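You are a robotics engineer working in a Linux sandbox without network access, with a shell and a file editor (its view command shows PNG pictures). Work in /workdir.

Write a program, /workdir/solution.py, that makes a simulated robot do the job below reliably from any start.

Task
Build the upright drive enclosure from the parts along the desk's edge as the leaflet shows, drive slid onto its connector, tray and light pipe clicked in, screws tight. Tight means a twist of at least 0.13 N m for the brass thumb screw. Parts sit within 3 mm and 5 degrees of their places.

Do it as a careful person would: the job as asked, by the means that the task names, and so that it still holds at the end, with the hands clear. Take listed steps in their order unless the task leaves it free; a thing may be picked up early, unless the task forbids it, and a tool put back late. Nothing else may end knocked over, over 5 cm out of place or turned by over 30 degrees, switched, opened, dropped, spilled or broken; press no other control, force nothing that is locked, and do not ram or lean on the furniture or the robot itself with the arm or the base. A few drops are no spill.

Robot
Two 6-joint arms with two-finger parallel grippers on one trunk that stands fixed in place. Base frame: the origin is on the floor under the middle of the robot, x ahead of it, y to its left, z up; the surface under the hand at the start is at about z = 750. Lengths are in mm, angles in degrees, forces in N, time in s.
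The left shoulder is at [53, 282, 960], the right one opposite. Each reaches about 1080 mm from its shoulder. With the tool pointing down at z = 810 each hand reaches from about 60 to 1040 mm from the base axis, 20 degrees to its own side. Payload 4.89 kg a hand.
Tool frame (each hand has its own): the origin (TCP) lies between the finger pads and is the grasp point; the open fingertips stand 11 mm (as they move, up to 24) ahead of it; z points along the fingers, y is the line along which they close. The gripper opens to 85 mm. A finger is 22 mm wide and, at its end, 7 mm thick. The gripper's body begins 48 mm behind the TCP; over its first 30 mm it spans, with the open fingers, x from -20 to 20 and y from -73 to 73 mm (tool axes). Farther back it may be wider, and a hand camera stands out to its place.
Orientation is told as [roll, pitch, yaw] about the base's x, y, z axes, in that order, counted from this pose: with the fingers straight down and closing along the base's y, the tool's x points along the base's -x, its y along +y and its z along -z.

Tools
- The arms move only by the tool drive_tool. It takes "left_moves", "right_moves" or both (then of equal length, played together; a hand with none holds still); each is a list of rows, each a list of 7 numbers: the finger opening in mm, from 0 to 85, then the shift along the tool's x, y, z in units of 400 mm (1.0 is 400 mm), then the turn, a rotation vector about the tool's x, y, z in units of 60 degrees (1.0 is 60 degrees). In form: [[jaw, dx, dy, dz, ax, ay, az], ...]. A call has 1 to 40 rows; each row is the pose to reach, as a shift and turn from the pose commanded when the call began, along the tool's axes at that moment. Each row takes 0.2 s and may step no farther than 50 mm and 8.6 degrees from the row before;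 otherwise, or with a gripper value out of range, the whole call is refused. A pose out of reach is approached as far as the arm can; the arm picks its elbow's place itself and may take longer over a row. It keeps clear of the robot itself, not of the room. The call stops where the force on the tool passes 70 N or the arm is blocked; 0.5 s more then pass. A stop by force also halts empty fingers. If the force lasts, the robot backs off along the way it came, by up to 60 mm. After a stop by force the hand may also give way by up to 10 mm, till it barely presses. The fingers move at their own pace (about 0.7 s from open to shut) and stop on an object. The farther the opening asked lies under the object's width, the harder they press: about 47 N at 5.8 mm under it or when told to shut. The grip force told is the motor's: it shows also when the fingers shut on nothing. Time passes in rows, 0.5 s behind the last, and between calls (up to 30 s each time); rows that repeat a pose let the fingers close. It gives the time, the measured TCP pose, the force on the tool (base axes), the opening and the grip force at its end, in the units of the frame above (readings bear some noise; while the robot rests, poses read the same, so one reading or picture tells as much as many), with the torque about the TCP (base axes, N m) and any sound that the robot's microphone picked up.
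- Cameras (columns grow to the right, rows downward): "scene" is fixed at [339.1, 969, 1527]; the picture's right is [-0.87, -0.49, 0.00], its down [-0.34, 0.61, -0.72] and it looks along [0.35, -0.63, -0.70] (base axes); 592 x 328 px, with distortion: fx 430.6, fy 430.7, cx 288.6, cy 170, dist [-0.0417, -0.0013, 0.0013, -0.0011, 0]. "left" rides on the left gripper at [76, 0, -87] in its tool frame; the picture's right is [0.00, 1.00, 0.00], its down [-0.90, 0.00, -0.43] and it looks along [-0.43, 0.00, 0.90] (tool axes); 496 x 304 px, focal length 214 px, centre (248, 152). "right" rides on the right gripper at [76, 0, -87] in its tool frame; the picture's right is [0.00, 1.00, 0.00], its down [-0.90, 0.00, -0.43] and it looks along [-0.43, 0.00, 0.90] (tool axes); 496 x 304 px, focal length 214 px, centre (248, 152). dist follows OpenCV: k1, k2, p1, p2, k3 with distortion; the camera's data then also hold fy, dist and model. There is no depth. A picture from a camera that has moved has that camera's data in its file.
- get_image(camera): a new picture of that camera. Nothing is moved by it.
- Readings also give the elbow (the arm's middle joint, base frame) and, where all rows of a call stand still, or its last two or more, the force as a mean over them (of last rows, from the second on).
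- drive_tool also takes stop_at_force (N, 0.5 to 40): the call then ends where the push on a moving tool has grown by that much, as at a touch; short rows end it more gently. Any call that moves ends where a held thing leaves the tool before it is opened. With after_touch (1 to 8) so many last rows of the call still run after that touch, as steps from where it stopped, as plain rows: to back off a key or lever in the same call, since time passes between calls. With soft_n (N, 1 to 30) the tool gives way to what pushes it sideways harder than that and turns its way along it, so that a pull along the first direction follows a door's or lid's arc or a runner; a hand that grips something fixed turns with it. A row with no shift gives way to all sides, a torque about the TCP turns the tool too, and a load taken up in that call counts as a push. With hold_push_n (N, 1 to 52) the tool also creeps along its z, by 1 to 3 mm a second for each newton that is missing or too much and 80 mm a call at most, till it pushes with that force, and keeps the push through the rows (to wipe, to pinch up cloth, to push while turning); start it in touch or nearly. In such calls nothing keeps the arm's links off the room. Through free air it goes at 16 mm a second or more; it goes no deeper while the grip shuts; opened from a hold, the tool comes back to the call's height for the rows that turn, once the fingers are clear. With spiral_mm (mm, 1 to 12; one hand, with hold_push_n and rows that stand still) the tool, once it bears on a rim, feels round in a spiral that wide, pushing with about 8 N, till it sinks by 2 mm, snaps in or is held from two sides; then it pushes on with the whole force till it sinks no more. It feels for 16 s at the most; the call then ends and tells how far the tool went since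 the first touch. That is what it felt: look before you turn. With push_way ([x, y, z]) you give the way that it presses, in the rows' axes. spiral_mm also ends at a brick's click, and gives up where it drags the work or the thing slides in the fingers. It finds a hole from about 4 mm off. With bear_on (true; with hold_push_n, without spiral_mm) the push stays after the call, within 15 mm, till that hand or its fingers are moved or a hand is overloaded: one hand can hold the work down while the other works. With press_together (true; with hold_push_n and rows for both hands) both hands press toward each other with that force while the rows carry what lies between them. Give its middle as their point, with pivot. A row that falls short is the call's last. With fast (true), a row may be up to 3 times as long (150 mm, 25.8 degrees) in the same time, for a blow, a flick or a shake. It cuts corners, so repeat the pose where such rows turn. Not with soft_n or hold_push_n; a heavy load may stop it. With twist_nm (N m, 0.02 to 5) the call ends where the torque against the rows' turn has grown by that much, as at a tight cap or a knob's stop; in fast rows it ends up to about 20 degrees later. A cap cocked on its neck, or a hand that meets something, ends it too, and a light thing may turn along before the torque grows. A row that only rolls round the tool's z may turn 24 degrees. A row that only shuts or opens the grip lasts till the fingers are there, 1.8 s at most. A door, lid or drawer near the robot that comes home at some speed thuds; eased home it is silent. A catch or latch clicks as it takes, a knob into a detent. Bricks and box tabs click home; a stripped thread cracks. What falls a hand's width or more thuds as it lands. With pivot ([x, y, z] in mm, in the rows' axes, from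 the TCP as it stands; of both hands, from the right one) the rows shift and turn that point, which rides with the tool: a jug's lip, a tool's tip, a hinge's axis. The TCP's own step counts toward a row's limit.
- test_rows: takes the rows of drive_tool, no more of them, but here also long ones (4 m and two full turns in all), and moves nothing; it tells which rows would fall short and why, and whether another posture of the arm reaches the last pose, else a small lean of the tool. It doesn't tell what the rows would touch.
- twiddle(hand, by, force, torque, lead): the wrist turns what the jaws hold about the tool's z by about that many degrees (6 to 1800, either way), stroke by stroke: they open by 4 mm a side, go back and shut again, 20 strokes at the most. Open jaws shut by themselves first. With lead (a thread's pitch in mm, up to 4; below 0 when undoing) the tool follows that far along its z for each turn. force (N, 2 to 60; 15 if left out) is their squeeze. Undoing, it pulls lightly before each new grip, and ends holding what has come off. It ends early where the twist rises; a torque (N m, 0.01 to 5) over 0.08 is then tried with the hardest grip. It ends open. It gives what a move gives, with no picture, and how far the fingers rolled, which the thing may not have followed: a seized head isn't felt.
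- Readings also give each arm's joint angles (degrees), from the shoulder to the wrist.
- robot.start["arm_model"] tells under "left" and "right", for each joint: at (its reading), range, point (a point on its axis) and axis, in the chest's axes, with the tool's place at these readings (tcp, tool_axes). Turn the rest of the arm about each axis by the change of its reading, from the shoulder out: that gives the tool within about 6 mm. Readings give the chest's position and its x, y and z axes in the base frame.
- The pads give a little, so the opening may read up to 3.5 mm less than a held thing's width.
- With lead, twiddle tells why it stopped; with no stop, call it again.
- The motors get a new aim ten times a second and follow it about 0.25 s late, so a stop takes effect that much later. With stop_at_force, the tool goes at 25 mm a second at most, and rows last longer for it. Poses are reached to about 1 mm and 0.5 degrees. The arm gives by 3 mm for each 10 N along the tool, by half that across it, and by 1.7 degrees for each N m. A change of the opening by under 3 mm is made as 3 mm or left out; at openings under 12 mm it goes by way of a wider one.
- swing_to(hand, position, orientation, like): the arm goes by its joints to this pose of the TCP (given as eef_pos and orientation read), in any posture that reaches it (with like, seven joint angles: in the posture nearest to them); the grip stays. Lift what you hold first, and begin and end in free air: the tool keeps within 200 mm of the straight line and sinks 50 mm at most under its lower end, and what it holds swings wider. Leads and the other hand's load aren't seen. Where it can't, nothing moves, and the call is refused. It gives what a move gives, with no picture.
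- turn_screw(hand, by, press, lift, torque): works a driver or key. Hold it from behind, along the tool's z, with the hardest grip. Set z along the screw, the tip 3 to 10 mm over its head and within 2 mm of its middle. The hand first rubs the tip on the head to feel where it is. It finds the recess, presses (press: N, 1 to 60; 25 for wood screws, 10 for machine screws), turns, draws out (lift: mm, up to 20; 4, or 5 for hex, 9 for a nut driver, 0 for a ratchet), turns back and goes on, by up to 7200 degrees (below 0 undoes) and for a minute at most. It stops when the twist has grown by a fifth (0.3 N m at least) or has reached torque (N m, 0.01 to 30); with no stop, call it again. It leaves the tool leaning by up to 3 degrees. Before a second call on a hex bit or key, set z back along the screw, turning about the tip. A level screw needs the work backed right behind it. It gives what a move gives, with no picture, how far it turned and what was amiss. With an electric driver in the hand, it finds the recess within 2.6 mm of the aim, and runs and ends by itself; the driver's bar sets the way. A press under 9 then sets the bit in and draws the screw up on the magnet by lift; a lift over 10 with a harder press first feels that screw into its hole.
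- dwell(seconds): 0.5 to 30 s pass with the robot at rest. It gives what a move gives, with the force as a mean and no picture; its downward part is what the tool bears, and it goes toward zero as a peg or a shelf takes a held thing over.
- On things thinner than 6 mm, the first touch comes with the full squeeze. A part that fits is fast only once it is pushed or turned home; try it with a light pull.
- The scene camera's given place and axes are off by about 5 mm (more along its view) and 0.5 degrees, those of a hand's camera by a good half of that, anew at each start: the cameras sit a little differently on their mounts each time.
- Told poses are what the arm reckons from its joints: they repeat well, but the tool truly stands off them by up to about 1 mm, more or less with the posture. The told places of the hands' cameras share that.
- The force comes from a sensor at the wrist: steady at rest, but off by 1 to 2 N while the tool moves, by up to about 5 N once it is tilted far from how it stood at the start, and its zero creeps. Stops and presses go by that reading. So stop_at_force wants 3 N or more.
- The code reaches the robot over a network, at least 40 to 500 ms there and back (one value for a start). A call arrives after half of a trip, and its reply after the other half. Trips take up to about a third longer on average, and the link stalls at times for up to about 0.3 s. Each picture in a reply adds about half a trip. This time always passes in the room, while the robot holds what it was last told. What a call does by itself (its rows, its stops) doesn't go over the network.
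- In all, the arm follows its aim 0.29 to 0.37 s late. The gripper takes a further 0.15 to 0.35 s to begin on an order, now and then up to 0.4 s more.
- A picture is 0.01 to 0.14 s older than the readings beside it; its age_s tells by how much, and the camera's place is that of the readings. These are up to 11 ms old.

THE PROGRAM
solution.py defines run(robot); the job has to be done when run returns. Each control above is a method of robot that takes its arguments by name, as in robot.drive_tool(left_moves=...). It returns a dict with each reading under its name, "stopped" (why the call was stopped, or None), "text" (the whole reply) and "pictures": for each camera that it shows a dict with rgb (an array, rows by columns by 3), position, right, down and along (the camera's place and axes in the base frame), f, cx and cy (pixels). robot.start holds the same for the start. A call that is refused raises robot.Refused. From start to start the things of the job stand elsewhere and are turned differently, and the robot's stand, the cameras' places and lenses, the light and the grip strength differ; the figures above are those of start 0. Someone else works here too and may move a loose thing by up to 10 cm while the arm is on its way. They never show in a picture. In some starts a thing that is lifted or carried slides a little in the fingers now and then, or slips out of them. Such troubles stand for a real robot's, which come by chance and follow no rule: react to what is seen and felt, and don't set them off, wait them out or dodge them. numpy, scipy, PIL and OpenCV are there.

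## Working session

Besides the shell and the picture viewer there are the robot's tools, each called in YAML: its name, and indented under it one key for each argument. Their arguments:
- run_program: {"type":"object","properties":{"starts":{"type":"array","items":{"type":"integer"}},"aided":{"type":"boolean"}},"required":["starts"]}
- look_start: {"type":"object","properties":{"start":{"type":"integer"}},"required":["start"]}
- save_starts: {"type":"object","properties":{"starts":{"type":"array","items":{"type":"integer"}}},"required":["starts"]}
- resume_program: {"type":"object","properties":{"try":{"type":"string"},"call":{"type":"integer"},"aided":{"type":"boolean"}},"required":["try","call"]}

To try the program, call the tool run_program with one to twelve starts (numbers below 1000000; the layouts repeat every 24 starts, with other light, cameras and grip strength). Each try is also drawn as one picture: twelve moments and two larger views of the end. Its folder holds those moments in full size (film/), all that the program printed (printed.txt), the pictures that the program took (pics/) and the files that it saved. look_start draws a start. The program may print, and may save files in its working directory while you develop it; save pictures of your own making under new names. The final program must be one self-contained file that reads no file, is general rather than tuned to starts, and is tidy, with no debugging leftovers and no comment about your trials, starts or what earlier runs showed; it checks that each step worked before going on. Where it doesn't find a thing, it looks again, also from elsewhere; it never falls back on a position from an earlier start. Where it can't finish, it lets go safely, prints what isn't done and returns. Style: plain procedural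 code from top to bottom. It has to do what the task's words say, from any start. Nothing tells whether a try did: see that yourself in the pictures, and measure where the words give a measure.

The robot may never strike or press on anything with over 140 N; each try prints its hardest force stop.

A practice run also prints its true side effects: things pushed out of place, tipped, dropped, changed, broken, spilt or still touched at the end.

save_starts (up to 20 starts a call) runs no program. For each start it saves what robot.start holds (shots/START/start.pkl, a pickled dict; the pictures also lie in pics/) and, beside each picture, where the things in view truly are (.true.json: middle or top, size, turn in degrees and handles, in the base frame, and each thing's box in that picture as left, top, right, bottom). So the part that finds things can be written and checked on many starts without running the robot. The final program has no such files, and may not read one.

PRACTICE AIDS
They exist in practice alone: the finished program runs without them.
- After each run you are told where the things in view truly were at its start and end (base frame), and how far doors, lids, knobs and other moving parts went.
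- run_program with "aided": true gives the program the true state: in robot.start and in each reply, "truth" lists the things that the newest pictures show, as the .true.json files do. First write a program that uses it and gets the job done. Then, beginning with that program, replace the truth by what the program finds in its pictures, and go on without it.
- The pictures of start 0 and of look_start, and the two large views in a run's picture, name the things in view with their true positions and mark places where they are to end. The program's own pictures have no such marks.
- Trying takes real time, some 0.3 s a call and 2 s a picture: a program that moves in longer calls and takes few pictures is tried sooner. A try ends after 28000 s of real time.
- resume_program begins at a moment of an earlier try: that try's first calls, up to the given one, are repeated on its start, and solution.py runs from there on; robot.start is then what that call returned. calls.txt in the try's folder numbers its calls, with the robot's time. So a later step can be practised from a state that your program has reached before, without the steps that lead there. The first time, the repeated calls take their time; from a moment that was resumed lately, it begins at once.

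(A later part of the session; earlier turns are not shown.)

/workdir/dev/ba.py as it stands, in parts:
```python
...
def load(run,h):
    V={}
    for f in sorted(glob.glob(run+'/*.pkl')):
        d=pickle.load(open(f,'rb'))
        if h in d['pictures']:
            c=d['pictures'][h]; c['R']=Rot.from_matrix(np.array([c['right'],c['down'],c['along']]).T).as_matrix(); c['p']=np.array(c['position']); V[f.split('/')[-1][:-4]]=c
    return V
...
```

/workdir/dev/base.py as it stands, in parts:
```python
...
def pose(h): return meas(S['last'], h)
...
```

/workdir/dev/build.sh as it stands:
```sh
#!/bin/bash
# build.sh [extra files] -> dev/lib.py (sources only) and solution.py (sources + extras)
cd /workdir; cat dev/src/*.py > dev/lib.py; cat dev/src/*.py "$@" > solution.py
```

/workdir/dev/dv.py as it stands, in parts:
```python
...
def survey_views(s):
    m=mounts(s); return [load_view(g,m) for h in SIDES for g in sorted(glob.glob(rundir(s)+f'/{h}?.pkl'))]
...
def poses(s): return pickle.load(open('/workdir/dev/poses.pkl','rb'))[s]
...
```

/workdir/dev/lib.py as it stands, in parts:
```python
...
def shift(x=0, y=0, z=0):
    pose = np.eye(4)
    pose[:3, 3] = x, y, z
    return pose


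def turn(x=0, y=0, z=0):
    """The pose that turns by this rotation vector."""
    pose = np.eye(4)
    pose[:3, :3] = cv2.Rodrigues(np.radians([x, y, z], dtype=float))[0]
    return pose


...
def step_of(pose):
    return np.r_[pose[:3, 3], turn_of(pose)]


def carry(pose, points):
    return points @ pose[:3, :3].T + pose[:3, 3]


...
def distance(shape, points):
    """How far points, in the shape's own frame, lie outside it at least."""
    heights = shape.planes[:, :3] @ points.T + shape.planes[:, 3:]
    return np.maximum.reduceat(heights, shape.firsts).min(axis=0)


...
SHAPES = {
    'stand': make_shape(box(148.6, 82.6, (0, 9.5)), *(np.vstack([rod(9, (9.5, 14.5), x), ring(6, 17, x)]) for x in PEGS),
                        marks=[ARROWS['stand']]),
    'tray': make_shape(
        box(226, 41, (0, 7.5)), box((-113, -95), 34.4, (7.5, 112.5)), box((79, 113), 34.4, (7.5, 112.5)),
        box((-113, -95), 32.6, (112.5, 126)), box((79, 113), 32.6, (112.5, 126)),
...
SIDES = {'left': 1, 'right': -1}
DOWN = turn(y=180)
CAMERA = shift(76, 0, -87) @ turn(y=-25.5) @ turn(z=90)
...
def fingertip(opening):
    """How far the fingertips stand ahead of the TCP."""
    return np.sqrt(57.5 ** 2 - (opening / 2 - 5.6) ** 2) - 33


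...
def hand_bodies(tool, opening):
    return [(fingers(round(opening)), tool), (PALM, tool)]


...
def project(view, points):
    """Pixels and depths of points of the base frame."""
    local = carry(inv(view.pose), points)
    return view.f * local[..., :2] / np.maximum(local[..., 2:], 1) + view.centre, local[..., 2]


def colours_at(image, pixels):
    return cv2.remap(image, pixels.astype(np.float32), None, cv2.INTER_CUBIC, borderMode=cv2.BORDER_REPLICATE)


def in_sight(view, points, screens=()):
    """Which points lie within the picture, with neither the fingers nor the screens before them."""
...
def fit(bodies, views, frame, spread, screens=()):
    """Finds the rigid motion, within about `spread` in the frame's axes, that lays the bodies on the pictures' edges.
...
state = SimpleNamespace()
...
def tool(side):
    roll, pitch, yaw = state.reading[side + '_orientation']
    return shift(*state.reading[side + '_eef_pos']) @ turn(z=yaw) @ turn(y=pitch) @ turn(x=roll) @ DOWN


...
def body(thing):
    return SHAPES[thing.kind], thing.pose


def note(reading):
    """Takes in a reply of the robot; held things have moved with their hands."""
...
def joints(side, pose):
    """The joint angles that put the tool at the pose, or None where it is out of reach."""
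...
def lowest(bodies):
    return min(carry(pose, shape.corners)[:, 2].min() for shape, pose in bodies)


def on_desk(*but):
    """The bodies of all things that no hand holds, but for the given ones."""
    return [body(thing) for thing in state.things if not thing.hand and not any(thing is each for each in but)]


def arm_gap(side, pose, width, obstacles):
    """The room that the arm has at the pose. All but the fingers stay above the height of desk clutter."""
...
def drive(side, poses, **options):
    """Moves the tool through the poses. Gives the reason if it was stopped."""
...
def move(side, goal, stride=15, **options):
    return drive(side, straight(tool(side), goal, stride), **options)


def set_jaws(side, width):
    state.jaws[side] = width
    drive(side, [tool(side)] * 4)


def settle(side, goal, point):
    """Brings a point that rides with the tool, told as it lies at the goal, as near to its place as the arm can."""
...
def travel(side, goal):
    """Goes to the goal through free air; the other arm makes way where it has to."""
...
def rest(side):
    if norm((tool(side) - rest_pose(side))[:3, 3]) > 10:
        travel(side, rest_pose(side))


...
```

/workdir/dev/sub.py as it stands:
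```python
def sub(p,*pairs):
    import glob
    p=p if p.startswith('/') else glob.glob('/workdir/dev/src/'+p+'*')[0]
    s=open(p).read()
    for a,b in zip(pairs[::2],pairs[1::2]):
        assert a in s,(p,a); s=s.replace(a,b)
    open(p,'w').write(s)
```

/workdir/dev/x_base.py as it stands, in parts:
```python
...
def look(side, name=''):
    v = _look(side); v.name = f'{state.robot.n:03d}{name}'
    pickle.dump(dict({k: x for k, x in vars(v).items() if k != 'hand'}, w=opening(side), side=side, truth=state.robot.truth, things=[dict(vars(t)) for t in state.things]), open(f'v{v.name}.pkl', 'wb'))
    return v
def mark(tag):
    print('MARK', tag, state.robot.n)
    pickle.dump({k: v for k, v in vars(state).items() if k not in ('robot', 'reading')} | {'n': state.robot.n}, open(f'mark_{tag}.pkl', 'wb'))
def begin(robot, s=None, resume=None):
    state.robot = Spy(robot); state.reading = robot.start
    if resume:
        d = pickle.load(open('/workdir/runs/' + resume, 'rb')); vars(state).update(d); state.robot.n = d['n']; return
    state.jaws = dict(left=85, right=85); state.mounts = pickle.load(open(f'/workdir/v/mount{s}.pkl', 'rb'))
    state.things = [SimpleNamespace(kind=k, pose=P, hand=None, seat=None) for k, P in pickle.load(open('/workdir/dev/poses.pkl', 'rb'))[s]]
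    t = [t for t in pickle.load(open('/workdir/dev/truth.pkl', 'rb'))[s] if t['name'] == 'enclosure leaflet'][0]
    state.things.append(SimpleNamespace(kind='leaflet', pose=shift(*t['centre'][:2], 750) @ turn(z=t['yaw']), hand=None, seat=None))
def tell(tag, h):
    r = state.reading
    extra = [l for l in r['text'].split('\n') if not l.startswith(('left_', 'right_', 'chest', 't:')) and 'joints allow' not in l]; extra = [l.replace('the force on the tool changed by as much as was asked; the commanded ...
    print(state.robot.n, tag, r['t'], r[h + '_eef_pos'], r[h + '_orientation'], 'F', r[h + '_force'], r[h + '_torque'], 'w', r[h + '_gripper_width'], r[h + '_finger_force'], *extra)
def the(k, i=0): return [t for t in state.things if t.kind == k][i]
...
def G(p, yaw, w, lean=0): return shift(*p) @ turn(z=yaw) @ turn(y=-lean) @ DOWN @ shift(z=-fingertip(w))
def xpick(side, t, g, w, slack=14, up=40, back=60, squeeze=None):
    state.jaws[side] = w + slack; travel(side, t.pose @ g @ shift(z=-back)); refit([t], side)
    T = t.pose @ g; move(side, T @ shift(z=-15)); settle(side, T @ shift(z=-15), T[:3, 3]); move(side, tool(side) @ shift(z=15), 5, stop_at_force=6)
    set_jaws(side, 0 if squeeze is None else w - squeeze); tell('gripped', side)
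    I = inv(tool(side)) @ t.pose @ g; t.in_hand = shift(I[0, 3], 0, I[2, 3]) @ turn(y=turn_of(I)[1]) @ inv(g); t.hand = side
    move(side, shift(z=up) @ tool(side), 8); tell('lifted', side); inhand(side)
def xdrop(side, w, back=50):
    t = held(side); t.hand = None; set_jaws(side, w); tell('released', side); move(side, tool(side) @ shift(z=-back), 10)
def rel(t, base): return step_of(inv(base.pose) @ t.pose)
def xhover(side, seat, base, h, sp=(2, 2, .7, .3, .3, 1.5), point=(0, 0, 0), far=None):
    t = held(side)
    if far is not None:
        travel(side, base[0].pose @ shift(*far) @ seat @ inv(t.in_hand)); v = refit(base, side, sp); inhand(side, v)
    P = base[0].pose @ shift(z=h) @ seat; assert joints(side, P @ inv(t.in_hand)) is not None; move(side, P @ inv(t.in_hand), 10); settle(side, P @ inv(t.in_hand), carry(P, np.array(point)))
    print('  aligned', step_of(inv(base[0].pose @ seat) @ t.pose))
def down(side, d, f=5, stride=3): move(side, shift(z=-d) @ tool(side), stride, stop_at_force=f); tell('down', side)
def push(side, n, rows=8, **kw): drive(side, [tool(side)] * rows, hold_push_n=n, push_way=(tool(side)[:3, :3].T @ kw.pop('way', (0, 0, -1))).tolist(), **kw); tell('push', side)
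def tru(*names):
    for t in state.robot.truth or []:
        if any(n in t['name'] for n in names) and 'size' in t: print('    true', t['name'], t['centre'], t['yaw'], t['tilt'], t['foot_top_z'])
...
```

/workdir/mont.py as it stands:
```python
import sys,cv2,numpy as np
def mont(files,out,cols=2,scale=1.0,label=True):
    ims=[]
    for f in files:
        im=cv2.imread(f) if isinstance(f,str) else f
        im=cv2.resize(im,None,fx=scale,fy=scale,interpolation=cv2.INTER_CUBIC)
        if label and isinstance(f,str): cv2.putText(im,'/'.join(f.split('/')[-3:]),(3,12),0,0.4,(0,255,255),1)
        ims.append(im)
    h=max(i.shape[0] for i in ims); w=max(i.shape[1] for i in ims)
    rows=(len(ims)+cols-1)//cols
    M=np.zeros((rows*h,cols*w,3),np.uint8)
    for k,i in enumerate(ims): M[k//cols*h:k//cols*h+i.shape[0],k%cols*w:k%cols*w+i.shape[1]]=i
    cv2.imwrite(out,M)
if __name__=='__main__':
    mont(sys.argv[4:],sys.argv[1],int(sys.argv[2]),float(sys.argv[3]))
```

View /workdir/v/a.png

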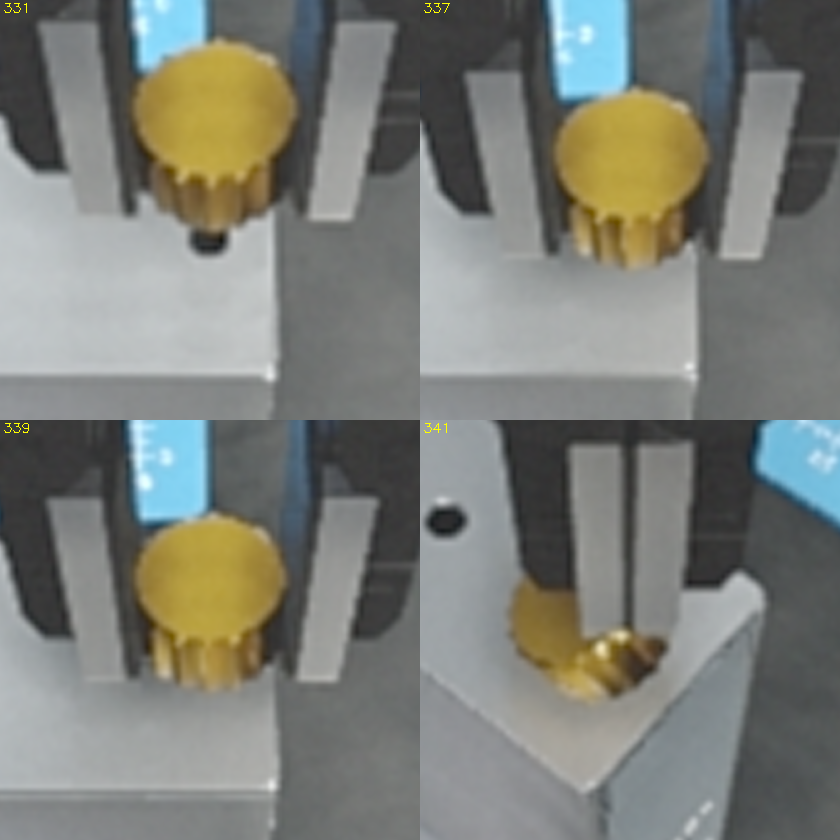

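```bash
cd /workdir
cat > dev/x7.py <<'E'
def run(robot):
    begin(robot, resume='020_start18/mark_screw_over.pkl'); R, L = 'right', 'left'
    s, c = the('sleeve'), the('screw', 0)
    T = shift(1.8, 0, 0) @ tool(R); settle(R, T, T[:3, 3]); look(R); tru('thumb', 'upright')
    down(R, 16, 5, 2); print(rel(c, s)); look(R); tru('thumb')
    push(R, 6, 6); print(rel(c, s)); look(R); tru('thumb'); mark('screw_in'); print(state.reading['text'])
    for a in -1, 1, 1:
        T = tool(R); drive(R, [T @ turn(z=a * 20 * i) for i in range(1, 8)], hold_push_n=5, twist_nm=0.15); tell('turned', R); look(R); tru('thumb')
    mark('started')
    move(R, shift(z=3) @ tool(R), 1, stop_at_force=5); tell('pulled', R); look(R); tru('thumb')
E
dev/build.sh dev/x_base.py dev/x7.py
```

```text
(no output)
```

resume_program:
  try: "020_start18"
  call: 335
  aided: true

```text
start 18: the program ran to its end; ended at 658 s after 18 calls; force stops 0; side effects: enc screw0 is still touched; picture: runs/021_start18/film.png
truly, at the start (base frame, mm): enclosure stand middle [833.0, 37.0, 758.0], turned -97.0 degrees; damper pad middle [694.0, -2.0, 755.0], turned -76.0 degrees; damper pad middle [642.0, 259.0, 755.0], turned 35.0 degrees; bridge board middle [707.0, -275.0, 802.0], turned 0.0 degrees; locking wedge middle [707.0, -229.0, 806.0], turned -90.0 degrees; drive rail middle [888.0, -135.0, 757.0], turned -74.0 degrees; upright sleeve middle [817.0, 269.0, 810.0], turned -86.0 degrees; upright tray middle [807.0, -230.0, 813.0], turned 81.0 degrees; archive drive middle [729.0, 217.0, 805.0], turned 3.0 degrees; brass thumb screw middle [683.0, 4.0, 771.0], turned -113.0 degrees; brass thumb screw middle [661.0, -46.0, 761.0], turned -107.0 degrees; light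 pipe middle [634.0, 105.0, 756.0], turned -89.0 degrees; archive drive holder middle [729.0, 217.0, 761.0], turned -87.0 degrees; enclosure leaflet middle [776.0, 632.0, 883.0], turned -80.0 degrees; enclosure parts holder middle [707.0, -184.0, 760.0], turned -90.0 degrees; hard drive middle [985.0, 525.0, 763.0], turned -86.0 degrees
truly, at the end (base frame, mm): enclosure stand middle [821.0, -20.0, 758.0], turned -91.0 degrees; bridge board middle [821.0, -88.0, 816.0], turned 0.0 degrees; locking wedge middle [821.0, 69.0, 820.0], turned -90.0 degrees; drive rail middle [828.0, -4.0, 879.0], turned -90.0 degrees; upright sleeve middle [821.0, -20.0, 829.0], turned -90.0 degrees; upright tray middle [821.0, -20.0, 823.0], turned -90.0 degrees; archive drive middle [821.0, -10.0, 825.0], turned 0.0 degrees; brass thumb screw middle [821.0, -124.0, 894.0], turned 61.0 degrees; brass thumb screw middle [661.0, -46.0, 761.0], turned -107.0 degrees; light pipe middle [634.0, 105.0, 756.0], turned -89.0 degrees; enclosure parts holder middle [707.0, -184.0, 760.0], turned -90.0 degrees; rail holder middle [752.0, 40.0, 755.0], turned -90.0 degrees; screwdriver middle [1024.0, -248.0, 757.0], turned -153.0 degrees; enclosure sleeve middle [1107.0, -113.0, 771.0], turned -88.0 degrees; square usb plug middle [996.0, -381.0, 756.0], turned 160.0 degrees; enclosure tray middle [1103.0, 103.0, 769.0], turned -89.0 degrees
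truly, parts that move: black enclosure power switch turns from -12 (shut) to 12 (open) degrees: -12 at the start, -12 to -12 on the way, -12 at the end
 screw [661.0, -46.0, 761.0] -107.0 0 [750.0, 773.0]
344 push 651.4 [821.3, -124.0, 919.9] [0.0, 1.0, -0.7] F [-2.0, -0.4, 4.7] [-0.03, -0.11, 0.0] w 19.7 47.1
[103.91   1.51 123.61   0.25   0.14  -0.16]
    true brass thumb screw [821.0, -124.0, 894.0] -113.0 0 [883.0, 906.0]
    true brass thumb screw [661.0, -46.0, 761.0] -107.0 0 [750.0, 773.0]
MARK screw_in 345
t: 651.4
left_eef_pos: [450.8, 469.6, 1080.2]
left_orientation: [-0.4, -0.3, -0.1]
left_force: [0.3, 0.6, 0.0]
left_mean force: [0.07, 0.8, -0.03]
left_torque: [-0.13, 0.06, 0.0]
left_gripper_width: 56.1
left_finger_force: 0.0
left_joint angles: [-27.4, -16.4, 0.0, 113.1, 96.8, 89.6, -27.5]
left_elbow: [-43.0, 359.0, 1368.0]
right_eef_pos: [821.3, -124.0, 919.9]
right_orientation: [0.0, 1.0, -0.7]
right_force: [-2.0, -0.4, 4.7]
right_mean force: [-2.13, -0.59, 5.41]
right_torque: [-0.03, -0.11, 0.0]
right_gripper_width: 19.7
right_finger_force: 47.1
right_joint angles: [11.7, 49.8, 0.0, 50.7, 99.5, 89.7, 12.4]
right_elbow: [375.9, -347.0, 1235.2]
right joints allow a turn about the tool's z of: [160.0, -180.0]
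chest position: [-0.2, 0.0, 960.1]
chest axes: [[1.0, 0.0, 0.0002], [0.0, 1.0, 0.0], [-0.0002, 0.0, 1.0]]
346 turned 652.6 [821.2, -124.2, 919.1] [0.5, 1.3, 4.7] F [-1.4, 0.4, -1.4] [-0.01, -0.14, 0.03] w 19.0 46.9 stopped in row 2 (right hand): the torque grew by the amount asked; the commanded pose is now the measured one
    true brass thumb screw [821.0, -124.0, 894.0] -131.0 0 [883.0, 906.0]
    true brass thumb screw [661.0, -46.0, 761.0] -107.0 0 [750.0, 773.0]
348 turned 654.9 [821.2, -124.1, 918.6] [-0.9, -0.6, -135.4] F [-3.0, -1.1, 4.3] [0.15, -0.07, 0.04] w 19.0 46.4
    true brass thumb screw [821.0, -124.0, 894.0] 89.0 0 [882.0, 905.0]
    true brass thumb screw [661.0, -46.0, 761.0] -107.0 0 [750.0, 773.0]
350 turned 656.3 [820.9, -124.2, 918.6] [-0.7, -0.9, -164.1] F [-4.2, 1.6, 4.6] [0.19, -0.2, 0.04] w 19.0 46.7 right hand out of reach, approached as far as the arm can: row 2 (row 2: joint 6 at its end (1 is at the shoulder); short by 0.0 mm and 11.0 degrees)
    true brass thumb screw [821.0, -124.0, 894.0] 61.0 0 [882.0, 905.0]
    true brass thumb screw [661.0, -46.0, 761.0] -107.0 0 [750.0, 773.0]
MARK started 351
352 pulled 658.0 [821.0, -124.2, 918.6] [-0.8, -1.1, -164.1] F [-2.9, 2.7, 0.9] [0.17, -0.14, 0.05] w 19.0 46.2
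    true brass thumb screw [821.0, -124.0, 894.0] 61.0 0 [882.0, 905.0]
    true brass thumb screw [661.0, -46.0, 761.0] -107.0 0 [750.0, 773.0]
```

```bash
cd /workdir; head -12 runs/021_start18/printed.txt
cat > dev/x8.py <<'E'
def run(robot):
    begin(robot, resume='021_start18/mark_started.pkl'); R, L = 'right', 'left'
    s, c = the('sleeve'), the('screw', 0)
    for i in range(3):
        note(state.robot.twiddle(hand=R, by=1800, torque=0.2, lead=0.8)); tell('twiddle', R); look(R); tru('thumb', 'upright sl')
        print({k: v for k, v in state.reading.items() if not k.startswith(('left', 'right', 'chest', 'truth', 'text', 'pict'))})
    c.hand = None; state.jaws[R] = 35; set_jaws(R, 35); move(R, shift(z=50) @ tool(R)); mark('screw1')
E
dev/build.sh dev/x_base.py dev/x8.py
```

```text
    true upright sleeve [821.0, -20.0, 829.0] -90.0 0 [768.0, 889.0]
    true upright tray [821.0, -20.0, 823.0] -90.0 0 [760.0, 886.0]
    true brass thumb screw [820.0, -124.0, 904.0] -113.0 1 [893.0, 916.0]
    true brass thumb screw [661.0, -46.0, 761.0] -107.0 0 [750.0, 773.0]
342 down 649.3 [821.3, -124.0, 919.9] [0.0, 1.0, -0.7] F [-1.0, -0.6, -0.2] [0.05, -0.19, -0.01] w 19.7 46.8 stopped in row 9 (right hand): force
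[103.91   1.51 123.61   0.25   0.14  -0.16]
    true brass thumb screw [821.0, -124.0, 894.0] -113.0 0 [883.0, 906.0]
    true brass thumb screw [661.0, -46.0, 761.0] -107.0 0 [750.0, 773.0]
344 push 651.4 [821.3, -124.0, 919.9] [0.0, 1.0, -0.7] F [-2.0, -0.4, 4.7] [-0.03, -0.11, 0.0] w 19.7 47.1
[103.91   1.51 123.61   0.25   0.14  -0.16]
    true brass thumb screw [821.0, -124.0, 894.0] -113.0 0 [883.0, 906.0]
    true brass thumb screw [661.0, -46.0, 761.0] -107.0 0 [750.0, 773.0]
```

resume_program:
  try: "021_start18"
  call: 351
  aided: true

```text
start 18: the program ran to its end; ended at 816 s after 8 calls; force stops 0; side effects: none; picture: runs/022_start18/film.png
truly, at the start (base frame, mm): enclosure stand middle [833.0, 37.0, 758.0], turned -97.0 degrees; damper pad middle [694.0, -2.0, 755.0], turned -76.0 degrees; damper pad middle [642.0, 259.0, 755.0], turned 35.0 degrees; bridge board middle [707.0, -275.0, 802.0], turned 0.0 degrees; locking wedge middle [707.0, -229.0, 806.0], turned -90.0 degrees; drive rail middle [888.0, -135.0, 757.0], turned -74.0 degrees; upright sleeve middle [817.0, 269.0, 810.0], turned -86.0 degrees; upright tray middle [807.0, -230.0, 813.0], turned 81.0 degrees; archive drive middle [729.0, 217.0, 805.0], turned 3.0 degrees; brass thumb screw middle [683.0, 4.0, 771.0], turned -113.0 degrees; brass thumb screw middle [661.0, -46.0, 761.0], turned -107.0 degrees; light pipe middle [634.0, 105.0, 756.0], turned -89.0 degrees; archive drive holder middle [729.0, 217.0, 761.0], turned -87.0 degrees; enclosure leaflet middle [776.0, 632.0, 883.0], turned -80.0 degrees; enclosure parts holder middle [707.0, -184.0, 760.0], turned -90.0 degrees; hard drive middle [985.0, 525.0, 763.0], turned -86.0 degrees
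truly, at the end (base frame, mm): enclosure stand middle [824.0, -20.0, 758.0], turned -92.0 degrees; upright sleeve middle [824.0, -19.0, 829.0], turned -92.0 degrees; upright tray middle [824.0, -20.0, 823.0], turned -92.0 degrees; archive drive middle [824.0, -10.0, 825.0], turned -2.0 degrees; brass thumb screw middle [820.0, -124.0, 889.0], turned -125.0 degrees; brass thumb screw middle [661.0, -46.0, 761.0], turned -107.0 degrees; light pipe middle [634.0, 105.0, 756.0], turned -89.0 degrees; enclosure parts holder middle [707.0, -184.0, 760.0], turned -90.0 degrees; rail holder middle [752.0, 40.0, 755.0], turned -90.0 degrees; screwdriver middle [1024.0, -248.0, 757.0], turned -153.0 degrees; enclosure sleeve middle [1107.0, -113.0, 771.0], turned -88.0 degrees; square usb plug middle [996.0, -381.0, 756.0], turned 160.0 degrees; enclosure tray middle [1103.0, 103.0, 769.0], turned -89.0 degrees; archive drive holder middle [726.0, 217.0, 761.0], turned -87.0 degrees; cutting mat middle [1099.0, 101.0, 751.0], turned -90.0 degrees; screw dish middle [1120.0, -350.0, 756.0], turned -90.0 degrees
352 twiddle 716.2 [821.2, -124.1, 917.0] [-1.1, 0.1, -144.3] F [-1.3, -0.5, -1.2] [0.08, -0.17, 0.02] w 29.2 0.1 fingers rolled: 880.0 strokes: 6
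    true upright sleeve [821.0, -20.0, 829.0] -91.0 0 [768.0, 889.0]
    true brass thumb screw [821.0, -124.0, 892.0] -99.0 0 [880.0, 903.0]
    true brass thumb screw [661.0, -46.0, 761.0] -107.0 0 [750.0, 773.0]
{'stopped': None, 't': 716.2, 'fingers rolled': 880.0, 'strokes': 6}
354 twiddle 778.4 [820.9, -124.4, 915.3] [-0.8, -0.1, -144.2] F [-0.9, 0.3, -0.9] [-0.01, -0.12, 0.0] w 29.2 0.1 fingers rolled: 900.0 strokes: 6
    true upright sleeve [825.0, -19.0, 829.0] -92.0 0 [768.0, 889.0]
    true brass thumb screw [820.0, -124.0, 890.0] 81.0 0 [878.0, 901.0]
    true brass thumb screw [661.0, -46.0, 761.0] -107.0 0 [750.0, 773.0]
{'stopped': None, 't': 778.4, 'fingers rolled': 900.0, 'strokes': 6}
356 twiddle 812.0 [820.1, -124.1, 915.3] [0.7, 0.3, 10.5] F [-1.5, -0.1, 0.2] [0.02, -0.21, 0.01] w 29.2 0.1 fingers rolled: 204.0 strokes: 4 stopped: the twist at the wrist rose to the torque asked for
    true upright sleeve [824.0, -19.0, 829.0] -92.0 0 [768.0, 889.0]
    true brass thumb screw [820.0, -124.0, 889.0] -125.0 0 [878.0, 901.0]
    true brass thumb screw [661.0, -46.0, 761.0] -107.0 0 [750.0, 773.0]
{'stopped': 'the twist at the wrist rose to the torque asked for', 't': 812.0, 'fingers rolled': 204.0, 'strokes': 4}
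MARK screw1 359
```

```bash
cd /workdir
dev/py - <<'E'
from dv import *
d=pickle.load(open('/workdir/runs/022_start18/mark_screw1.pkl','rb')); vars(state).update(d)
exec(open('/workdir/dev/x_base.py').read())
p=the('pipe'); s=the('sleeve')
print(p.pose)
p.pose=shift(*p.pose[:3,3])@turn(z=92.9)@turn(y=90)
print(p.pose)
for side in SIDES:
  for lean in 30,35,40,45,50:
    g=shift(5.3,0,8)@turn(y=-lean)@DOWN@shift(-11*-1,0,-fingertip(13))
    print(side,lean,step_of(p.pose@g),arm_gap(side,p.pose@g,27,on_desk(p)),lowest(hand_bodies(p.pose@g,13)),lowest(hand_bodies(g,13)),[a for a in range(0,360,30) if joints(side,s.pose@shift(68,0,150)@turn(z=a)@g) is not None])
E
```

```text
[[ -0.    -1.    -0.05 634.14]
 [  0.    -0.05   1.   107.3 ]
 [ -1.     0.     0.   756.51]
 [  0.     0.     0.     1.  ]]
[[ -0.    -1.    -0.05 634.14]
 [  0.    -0.05   1.   107.3 ]
 [ -1.     0.     0.   756.51]
 [  0.     0.     0.     1.  ]]
left 30 [632.94 130.98 772.98  93.4  -88.79  53.93] 2.775332988741752 751.2105789514533 -3.0000000000000036 [0, 30, 60, 90, 120]
left 35 [633.04 129.02 774.27  96.9  -92.12  50.44] 11.652290194569787 751.2105789514533 -4.618681599723015 [0, 30, 60, 90, 120]
left 40 [633.15 126.96 775.38 100.34 -95.39  46.79] 12 751.2105789514533 -6.141327413103866 [0, 30, 60, 90, 120]
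left 45 [633.26 124.81 776.31 103.73 -98.6   42.96] 12 751.2105789514534 -7.556349186104047 [0, 30, 60, 90, 120]
left 50 [ 633.37  122.59  777.04  107.04 -101.76   38.96] 12 751.2105789514533 -9.747731545992764 [0, 30, 60, 90, 120]
right 30 [632.94 130.98 772.98  93.4  -88.79  53.93] -inf 751.2105789514533 -3.0000000000000036 [30, 60, 90, 120, 150, 180, 210]
right 35 [633.04 129.02 774.27  96.9  -92.12  50.44] -inf 751.2105789514533 -4.618681599723015 [30, 60, 90, 120, 150, 180, 210]
right 40 [633.15 126.96 775.38 100.34 -95.39  46.79] -inf 751.2105789514533 -6.141327413103866 [30, 60, 90, 120, 150, 180, 210]
right 45 [633.26 124.81 776.31 103.73 -98.6   42.96] -inf 751.2105789514534 -7.556349186104047 [30, 60, 90, 120, 150, 180, 210]
right 50 [ 633.37  122.59  777.04  107.04 -101.76   38.96] 12 751.2105789514533 -9.747731545992764 [30, 60, 90, 120, 150, 180, 210]
```

```bash
cd /workdir; cat >> dev/x_base.py <<'E'
def eye_pose(side, point, yaw, dist, off=0):
    """camera looks at the point from `dist`, `off` degrees from the vertical on the camera's side, tool vertical"""
    T = turn(z=yaw) @ DOWN; e = np.array(point) + dist * (turn(z=yaw) @ turn(y=-off))[:3, 2]
    return shift(*(e - (T @ CAMERA)[:3, 3])) @ T
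def refit2(things, V, sp=(2, 2, .7, .1, .1, 1.5)):
    F = shift(*carry(things[0].pose, SHAPES[things[0].kind].middle))
    mo, m = fit([body(t) for t in things], V, F, sp, [body(t) for t in state.things if not any(t is u for u in things) and not t.hand])
    print('  refit2', [v.name for v in V], things[0].kind, step_of(inv(F) @ mo @ F), round(m, 2))
    for t in things: t.pose = mo @ t.pose
E
cat > dev/x9.py <<'E'
def run(robot):
    begin(robot, resume='022_start18/mark_screw1.pkl'); R, L = 'right', 'left'
    s, p = the('sleeve'), the('pipe'); the('screw').pose = s.pose @ shift(104, 0, 120.3)
    base = [s, the('tray'), the('stand'), the('screw'), the('board'), the('drive'), the('wedge'), the('rail')] + [the('pad', i) for i in range(3)]
    rest(R); state.jaws[L] = 60; V = []
    for yaw in 0, 90:
        travel(L, eye_pose(L, p.pose[:3, 3], yaw, 190, 10)); V.append(look(L))
    refit2([p], V, (2, 2, .7, .1, .1, 5)); tru('pipe'); print(p.pose)
    g = shift(5.3, 0, 8) @ turn(y=-35) @ DOWN @ shift(11, 0, -fingertip(13))
    xpick(L, p, g, 13, up=60, back=70); mark('pipe_held'); V = []
    for yaw in -90, 0:
        travel(L, eye_pose(L, carry(s.pose, np.array([68, 0, 120])), yaw, 170, 30)); V.append(look(L))
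    refit2(base, V, (4, 4, .7, .1, .1, 2)); print(step_of(s.pose)); tru('upright sl')
    seat = shift(68, 0, 120) @ turn(z=60); P = s.pose @ shift(z=45) @ seat; travel(L, P @ inv(p.in_hand)); xhover(L, seat, base, 18, point=(0, 0, -15)); look(L); tru('pipe'); mark('pipe_over')
    down(L, 16, 5, 2); print(rel(p, s)); look(L); tru('pipe')
    push(L, 6, 5); print(rel(p, s)); look(L); tru('pipe'); push(L, 1, 3); xdrop(L, 27, 30); look(L); tru('pipe'); mark('pipe_in')
    move(L, shift(z=25) @ tool(L)); set_jaws(L, 0); T = s.pose @ G((68, 0, 148), 60, 0); move(L, shift(z=10) @ T); settle(L, T, T[:3, 3]); look(L)
    down(L, 20, 5, 2); look(L); tru('pipe')
    for n in 10, 20, 30, 45: push(L, n, 6)
    move(L, shift(z=40) @ tool(L)); look(L); tru('pipe', 'upright sl'); mark('pipe')
E
dev/build.sh dev/x_base.py dev/x9.py
```

```text
(no output)
```

resume_program:
  try: "022_start18"
  call: 359
  aided: true

```text
start 18: the program crashed; ended at 857 s after 16 calls; force stops 0; side effects: enc lens is still touched; picture: runs/023_start18/film.png
truly, at the start (base frame, mm): enclosure stand middle [833.0, 37.0, 758.0], turned -97.0 degrees; damper pad middle [694.0, -2.0, 755.0], turned -76.0 degrees; damper pad middle [642.0, 259.0, 755.0], turned 35.0 degrees; bridge board middle [707.0, -275.0, 802.0], turned 0.0 degrees; locking wedge middle [707.0, -229.0, 806.0], turned -90.0 degrees; drive rail middle [888.0, -135.0, 757.0], turned -74.0 degrees; upright sleeve middle [817.0, 269.0, 810.0], turned -86.0 degrees; upright tray middle [807.0, -230.0, 813.0], turned 81.0 degrees; archive drive middle [729.0, 217.0, 805.0], turned 3.0 degrees; brass thumb screw middle [683.0, 4.0, 771.0], turned -113.0 degrees; brass thumb screw middle [661.0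, -46.0, 761.0], turned -107.0 degrees; light pipe middle [634.0, 105.0, 756.0], turned -89.0 degrees; archive drive holder middle [729.0, 217.0, 761.0], turned -87.0 degrees; enclosure leaflet middle [776.0, 632.0, 883.0], turned -80.0 degrees; enclosure parts holder middle [707.0, -184.0, 760.0], turned -90.0 degrees; hard drive middle [985.0, 525.0, 763.0], turned -86.0 degrees
truly, at the end (base frame, mm): enclosure stand middle [824.0, -20.0, 758.0], turned -92.0 degrees; upright sleeve middle [824.0, -19.0, 829.0], turned -92.0 degrees; upright tray middle [824.0, -20.0, 823.0], turned -92.0 degrees; brass thumb screw middle [820.0, -124.0, 889.0], turned -125.0 degrees; brass thumb screw middle [661.0, -46.0, 761.0], turned -107.0 degrees; light pipe middle [634.0, 105.0, 817.0], turned -83.0 degrees; archive drive holder middle [726.0, 217.0, 761.0], turned -87.0 degrees; rail holder middle [752.0, 40.0, 755.0], turned -90.0 degrees; enclosure parts holder middle [707.0, -184.0, 760.0], turned -90.0 degrees
  refit2 ['363', '365'] pipe [-0.44  0.26  0.62  0.    0.   -0.75] 0.65
    true light pipe [634.0, 105.0, 756.0] -89.0 90 [750.0, 763.0]
[[ -0.    -1.    -0.03 633.73]
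 [  0.    -0.03   1.   107.56]
 [ -1.     0.     0.   757.13]
 [  0.     0.     0.     1.  ]]
  refit 367 pipe [-0.13  0.45 -0.12  0.01  0.   -0.27] 0.74
373 gripped 854.3 [632.7, 129.9, 774.6] [0.5, 54.8, 91.9] F [2.3, -2.3, -1.9] [-0.11, 0.22, -0.24] w 12.9 46.9
374 lifted 856.6 [632.7, 130.4, 835.1] [0.5, 54.8, 91.9] F [2.2, -2.3, -1.8] [-0.1, 0.19, -0.23] w 12.9 46.6
  inhand 375_held [ 0.38 -0.38  0.64  0.16 -0.18 -0.03] 0.65
MARK pipe_held 375
Traceback (most recent call last):
  File "solution.py", line 652, in run
    travel(L, eye_pose(L, carry(s.pose, np.array([68, 0, 120])), yaw, 170, 30)); V.append(look(L))
    ~~~~~~^^^^^^^^^^^^^^^^^^^^^^^^^^^^^^^^^^^^^^^^^^^^^^^^^^^^^^^^^^^^^^^^^^^^^
  File "solution.py", line 548, in travel
    raise Setback(f'the {side} arm has no free way')
<run_path>.Setback: the left arm has no free way
```

```bash
cd /workdir; dev/py - <<'E'
from sub import sub
sub('/workdir/dev/x_base.py',"dist, off=0):","dist, off=0, tilt=0):","T = turn(z=yaw) @ DOWN; e","T = turn(z=yaw) @ turn(y=-tilt) @ DOWN; e")
s=open('/workdir/dev/x9.py').read().split('\n')
s[1]=s[1].replace('022_start18/mark_screw1','023_start18/mark_pipe_held')
del s[4:10]; s.insert(4,'    V = []')
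open('/workdir/dev/x9b.py','w').write('\n'.join(s).replace('yaw, 170, 30)','yaw, 170, 45, 20)'))
E
cat dev/x9b.py | head -8; dev/build.sh dev/x_base.py dev/x9b.py
```

```text
def run(robot):
    begin(robot, resume='023_start18/mark_pipe_held.pkl'); R, L = 'right', 'left'
    s, p = the('sleeve'), the('pipe'); the('screw').pose = s.pose @ shift(104, 0, 120.3)
    base = [s, the('tray'), the('stand'), the('screw'), the('board'), the('drive'), the('wedge'), the('rail')] + [the('pad', i) for i in range(3)]
    V = []
    for yaw in -90, 0:
        travel(L, eye_pose(L, carry(s.pose, np.array([68, 0, 120])), yaw, 170, 45, 20)); V.append(look(L))
    refit2(base, V, (4, 4, .7, .1, .1, 2)); print(step_of(s.pose)); tru('upright sl')
```

resume_program:
  try: "023_start18"
  call: 375
  aided: true

```text
start 18: the program ran to its end; ended at 913 s after 35 calls; force stops 0; side effects: none; picture: runs/024_start18/film.png
truly, at the start (base frame, mm): enclosure stand middle [833.0, 37.0, 758.0], turned -97.0 degrees; damper pad middle [694.0, -2.0, 755.0], turned -76.0 degrees; damper pad middle [642.0, 259.0, 755.0], turned 35.0 degrees; bridge board middle [707.0, -275.0, 802.0], turned 0.0 degrees; locking wedge middle [707.0, -229.0, 806.0], turned -90.0 degrees; drive rail middle [888.0, -135.0, 757.0], turned -74.0 degrees; upright sleeve middle [817.0, 269.0, 810.0], turned -86.0 degrees; upright tray middle [807.0, -230.0, 813.0], turned 81.0 degrees; archive drive middle [729.0, 217.0, 805.0], turned 3.0 degrees; brass thumb screw middle [683.0, 4.0, 771.0], turned -113.0 degrees; brass thumb screw middle [661.0, -46.0, 761.0], turned -107.0 degrees; light pipe middle [634.0, 105.0, 756.0], turned -89.0 degrees; archive drive holder middle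 [729.0, 217.0, 761.0], turned -87.0 degrees; enclosure leaflet middle [776.0, 632.0, 883.0], turned -80.0 degrees; enclosure parts holder middle [707.0, -184.0, 760.0], turned -90.0 degrees; hard drive middle [985.0, 525.0, 763.0], turned -86.0 degrees
truly, at the end (base frame, mm): enclosure stand middle [824.0, -20.0, 758.0], turned -92.0 degrees; upright sleeve middle [824.0, -19.0, 829.0], turned -92.0 degrees; upright tray middle [824.0, -20.0, 823.0], turned -92.0 degrees; brass thumb screw middle [820.0, -124.0, 889.0], turned -125.0 degrees; brass thumb screw middle [661.0, -46.0, 761.0], turned -107.0 degrees; light pipe middle [822.0, -87.0, 887.0], turned 148.0 degrees; rail holder middle [752.0, 40.0, 755.0], turned -90.0 degrees; enclosure parts holder middle [707.0, -184.0, 760.0], turned -90.0 degrees; screwdriver middle [1024.0, -248.0, 757.0], turned -153.0 degrees; enclosure sleeve middle [1107.0, -113.0, 771.0], turned -88.0 degrees; archive drive holder middle [726.0, 217.0, 761.0], turned -87.0 degrees; enclosure tray middle [1103.0, 103.0, 769.0], turned -89.0 degrees; cutting mat middle [1099.0, 101.0, 751.0], turned -90.0 degrees; square usb plug middle [996.0, -381.0, 756.0], turned 160.0 degrees; screw dish middle [1120.0, -350.0, 756.0], turned -90.0 degrees
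  refit2 ['378', '380'] sleeve [ 2.49  0.91  0.3   0.06  0.14 -1.67] 0.58
[823.73 -19.4  768.52  -0.22   0.03 -92.21]
    true upright sleeve [824.0, -19.0, 829.0] -92.0 0 [768.0, 889.0]
  aligned [ 0.18  0.2  17.69  0.11  0.13  0.3 ]
    true light pipe [823.0, -87.0, 904.0] 148.0 2 [891.0, 917.0]
MARK pipe_over 385
386 down 883.0 [806.9, -77.5, 914.2] [0.1, -34.8, -31.9] F [-1.3, 0.9, 0.7] [-0.21, -0.19, -0.01] w 12.9 47.0
[ 68.01   0.14 122.82   0.09   0.09  60.3 ]
    true light pipe [822.0, -88.0, 890.0] 148.0 2 [877.0, 903.0]
388 push 885.0 [806.8, -77.5, 914.2] [0.1, -35.0, -31.9] F [-0.2, 0.8, 5.4] [-0.23, -0.15, -0.01] w 12.9 46.7
[ 68.06   0.11 122.88   0.19  -0.09  60.3 ]
    true light pipe [822.0, -88.0, 890.0] 148.0 2 [877.0, 903.0]
390 push 886.5 [806.8, -77.5, 914.2] [0.1, -34.8, -31.9] F [-0.5, 0.6, 0.9] [-0.21, -0.18, -0.01] w 12.9 47.0
391 released 888.9 [806.8, -77.3, 913.8] [0.1, -34.8, -31.9] F [0.0, 1.2, 0.2] [-0.18, -0.19, 0.01] w 27.2 0.1
    true light pipe [822.0, -87.0, 888.0] 148.0 0 [875.0, 901.0]
MARK pipe_in 393
403 down 903.7 [815.2, -82.6, 924.5] [-0.4, -2.6, -32.1] F [0.0, 0.6, 0.1] [-0.13, 0.02, 0.0] w 0.0 34.0
    true light pipe [822.0, -87.0, 888.0] 148.0 0 [875.0, 901.0]
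405 push 905.9 [815.1, -82.4, 923.4] [-0.4, -2.9, -32.1] F [-1.4, 1.2, 10.0] [-0.15, -0.01, 0.01] w 0.0 37.3
406 push 907.8 [815.0, -82.5, 923.0] [-0.3, -3.3, -32.1] F [-2.9, 2.2, 20.4] [-0.13, 0.01, 0.0] w 0.0 36.9
407 push 909.7 [814.7, -82.6, 922.8] [-0.3, -3.6, -32.1] F [-3.8, 2.9, 29.4] [-0.15, -0.04, 0.0] w 0.0 37.1
408 push 911.6 [814.4, -82.3, 921.6] [-0.2, -4.0, -32.1] F [-6.5, 4.2, 45.5] [-0.09, 0.0, 0.02] w 0.0 36.7 heard: snap
    true upright sleeve [824.0, -19.0, 829.0] -92.0 0 [768.0, 889.0]
    true light pipe [822.0, -87.0, 887.0] 148.0 0 [874.0, 899.0]
MARK pipe 410
```

```bash
cd /workdir
cat > /tmp/a.py <<'E'
from dv import *
def face_points(k,P):
    sh=SHAPES[k]; c=carry(P,sh.corners); lo,hi=c.min(0),c.max(0)
    g=np.stack(np.meshgrid(np.arange(lo[0],hi[0],2.),np.arange(lo[1],hi[1],2.),np.arange(hi[2],lo[2],-1.),indexing='ij'),-1)
    d=distance(sh,carry(inv(P),g.reshape(-1,3))).reshape(g.shape[:3])<-(0.5 if k=='sleeve' else 3)
    i=d.argmax(2); ok=d.any(2); p=np.take_along_axis(g,i[...,None,None],2)[:,:,0][ok]+(0,0,1 if k=='sleeve' else 3.5)
    return p[::max(1,len(p)//150)]
C={}
for s in range(24):
    V=survey_views(s); PS=poses(s); B=[(SHAPES[k],P) for k,P in PS]; row={}
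    for k,P in PS:
        p=face_points(k,P); cs=[]
        for v in V:
            ok=in_sight(v,p,[b for b in B if b[1] is not P])
            if ok.sum()>3: cs.append(np.median(colours_at(v.rgb,project(v,p[ok])[0][None])[0],0))
        row[k]=np.median(cs,0); C.setdefault(k,[]).append(row[k])
    row['desk']=np.median(np.concatenate([colours_at(v.rgb,project(v,q[in_sight(v,q,B)])[0][None])[0] for v in V for q in [np.random.rand(300,3)*(200,900,0)+(700,-500,750)] if in_sight(v,q,B).any()]),0)
    print(s,' '.join('%s %d,%d,%d'%(k[:5],*row[k]) for k in ('desk','stand','tray','sleeve','pad','pipe','parts holder')))
for k,c in C.items():
    L=np.log(np.array(c)+10); m=L.mean(1); print(k,np.median(c,0),'lum sd',m.std().round(2),'range',(m.min()-m.mean()).round(2),(m.max()-m.mean()).round(2),'chroma sd',(L-m[:,None]).std(0))
E
dev/py /tmp/a.py
```

```text
0 desk 54,58,59 stand 175,189,194 tray 159,170,175 sleev 156,164,170 pad 34,96,154 pipe 255,254,253 parts 222,225,218
1 desk 56,55,53 stand 162,165,163 tray 153,154,150 sleev 152,159,162 pad 61,122,169 pipe 219,207,198 parts 206,192,176
2 desk 65,66,64 stand 185,186,184 tray 162,172,177 sleev 179,178,178 pad 62,137,190 pipe 246,250,250 parts 234,232,220
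3 desk 64,69,69 stand 164,177,179 tray 159,174,178 sleev 160,167,173 pad 72,163,225 pipe 251,254,254 parts 239,242,232
4 desk 63,68,69 stand 181,193,200 tray 159,174,184 sleev 151,162,169 pad 71,163,226 pipe 245,252,253 parts 242,246,237
5 desk 64,66,68 stand 166,177,181 tray 160,169,177 sleev 173,182,187 pad 74,161,219 pipe 253,254,254 parts 235,236,230
6 desk 57,63,65 stand 163,177,184 tray 148,167,178 sleev 156,164,172 pad 37,99,158 pipe 212,226,232 parts 203,211,210
7 desk 72,73,73 stand 180,181,185 tray 87,94,101 sleev 156,157,163 pad 34,88,141 pipe 250,249,248 parts 233,225,218
8 desk 65,69,69 stand 169,175,178 tray 168,179,185 sleev 160,164,167 pad 125,204,244 pipe 247,246,248 parts 242,243,234
9 desk 49,54,54 stand 171,179,180 tray 137,151,159 sleev 151,159,162 pad 72,156,209 pipe 178,188,191 parts 208,209,198
10 desk 68,70,69 stand 192,198,197 tray 162,172,178 sleev 158,165,168 pad 79,173,227 pipe 255,255,255 parts 251,249,240
11 desk 68,72,73 stand 160,172,178 tray 83,94,101 sleev 160,170,177 pad 58,145,204 pipe 205,215,220 parts 236,237,227
12 desk 68,71,71 stand 186,192,192 tray 171,182,189 sleev 153,162,169 pad 95,186,247 pipe 113,115,111 parts 237,234,229
13 desk 70,75,80 stand 194,206,215 tray 92,107,122 sleev 199,206,213 pad 94,223,255 pipe 255,255,255 parts 255,255,254
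14 desk 59,65,67 stand 171,181,188 tray 156,170,176 sleev 150,166,173 pad 79,172,228 pipe 224,230,230 parts 223,220,212
15 desk 59,65,70 stand 175,187,197 tray 87,100,113 sleev 159,170,181 pad 86,180,243 pipe 189,200,208 parts 221,225,224
16 desk 58,61,61 stand 162,170,173 tray 155,166,172 sleev 144,150,151 pad 41,108,160 pipe 236,239,238 parts 224,223,212
17 desk 71,75,75 stand 181,186,189 tray 77,89,97 sleev 153,166,170 pad 90,180,235 pipe 247,255,255 parts 237,241,235
18 desk 55,57,56 stand 182,182,182 tray 90,97,100 sleev 157,157,156 pad 42,106,157 pipe 247,241,240 parts 233,223,210
19 desk 62,65,64 stand 170,179,178 tray 85,93,94 sleev 178,185,188 pad 90,178,226 pipe 248,251,248 parts 228,229,216
20 desk 60,64,65 stand 165,175,181 tray 148,161,169 sleev 161,171,177 pad 87,170,224 pipe 218,225,229 parts 220,221,214
21 desk 70,72,74 stand 199,198,199 tray 178,198,209 sleev 207,208,209 pad 97,199,254 pipe 253,254,255 parts 254,254,253
22 desk 74,77,74 stand 190,197,197 tray 164,174,175 sleev 187,193,191 pad 89,178,229 pipe 250,250,250 parts 233,235,222
23 desk 51,57,59 stand 141,153,160 tray 76,88,95 sleev 132,143,150 pad 77,161,215 pipe 218,227,231 parts 213,218,214
stand [173.   181.25 184.38] lum sd 0.06 range -0.17 0.12 chroma sd [0.02 0.01 0.02]
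pad [ 84.   170.75 226.  ] lum sd 0.19 range -0.58 0.4 chroma sd [0.07 0.02 0.07]
board [ 99.   194.5  137.12] lum sd 0.11 range -0.21 0.33 chroma sd [0.05 0.04 0.03]
wedge [242.   180.   111.25] lum sd 0.1 range -0.21 0.26 chroma sd [0.07 0.02 0.07]
rail [236.   212.25  77.  ] lum sd 0.1 range -0.18 0.25 chroma sd [0.07 0.05 0.11]
sleeve [157.88 165.5  171.38] lum sd 0.08 range -0.16 0.2 chroma sd [0.02 0.01 0.02]
tray [154.25 166.62 173.5 ] lum sd 0.26 range -0.44 0.32 chroma sd [0.03 0.01 0.03]
drive [74.38 81.62 85.  ] lum sd 0.11 range -0.12 0.26 chroma sd [0.03 0.01 0.02]
screw [197.75 166.25  47.75] lum sd 0.19 range -0.47 0.52 chroma sd [0.07 0.04 0.11]
pipe [246.5  247.75 248.  ] lum sd 0.16 range -0.67 0.1 chroma sd [0.02 0.01 0.02]
drive holder [157.25 153.   140.25] lum sd 0.16 range -0.39 0.28 chroma sd [0.02 0.01 0.02]
rail holder [224.25 223.25 214.  ] lum sd 0.17 range -0.46 0.19 chroma sd [0.03 0.01 0.04]
parts holder [233.5 230.5 221.5] lum sd 0.06 range -0.17 0.11 chroma sd [0.02 0.01 0.02]
```

```bash
cd /workdir; cat > /tmp/a.py <<'E'
from dv import *
def layer(V,z,B=()):
    X,Y=np.meshgrid(np.arange(1080,520,-2.),np.arange(640,-740,-2.),indexing='ij'); p=np.dstack([X,Y,0*X+z]); acc=[]
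    for v in V:
        im=colours_at(v.rgb,project(v,p)[0]).astype(np.float32); ok=in_sight(v,p[::3,::3].reshape(-1,3),B).reshape(p[::3,::3].shape[:2])
        ok=cv2.resize(ok.astype(np.uint8),im.shape[1::-1]); im[ok==0]=np.nan; acc.append(im)
    return np.nan_to_num(np.nanmedian(acc,0))[...,::-1].astype(np.uint8)
ims=[]
for s in 3,12,23:
    V=survey_views(s); B=[(SHAPES[k],P) for k,P in poses(s) if k in('sleeve','drive','wedge','board')]
    t=time.time(); ims+=[layer(V,762,B),layer(V,862)]; print(time.time()-t)
mont(ims,'v/a.png',2)
E
dev/py /tmp/a.py 2>&1 | grep -v -i warn
```

```text
  return np.nan_to_num(np.nanmedian(acc,0))[...,::-1].astype(np.uint8)
1.7402846813201904
1.2455406188964844
1.5666296482086182
```

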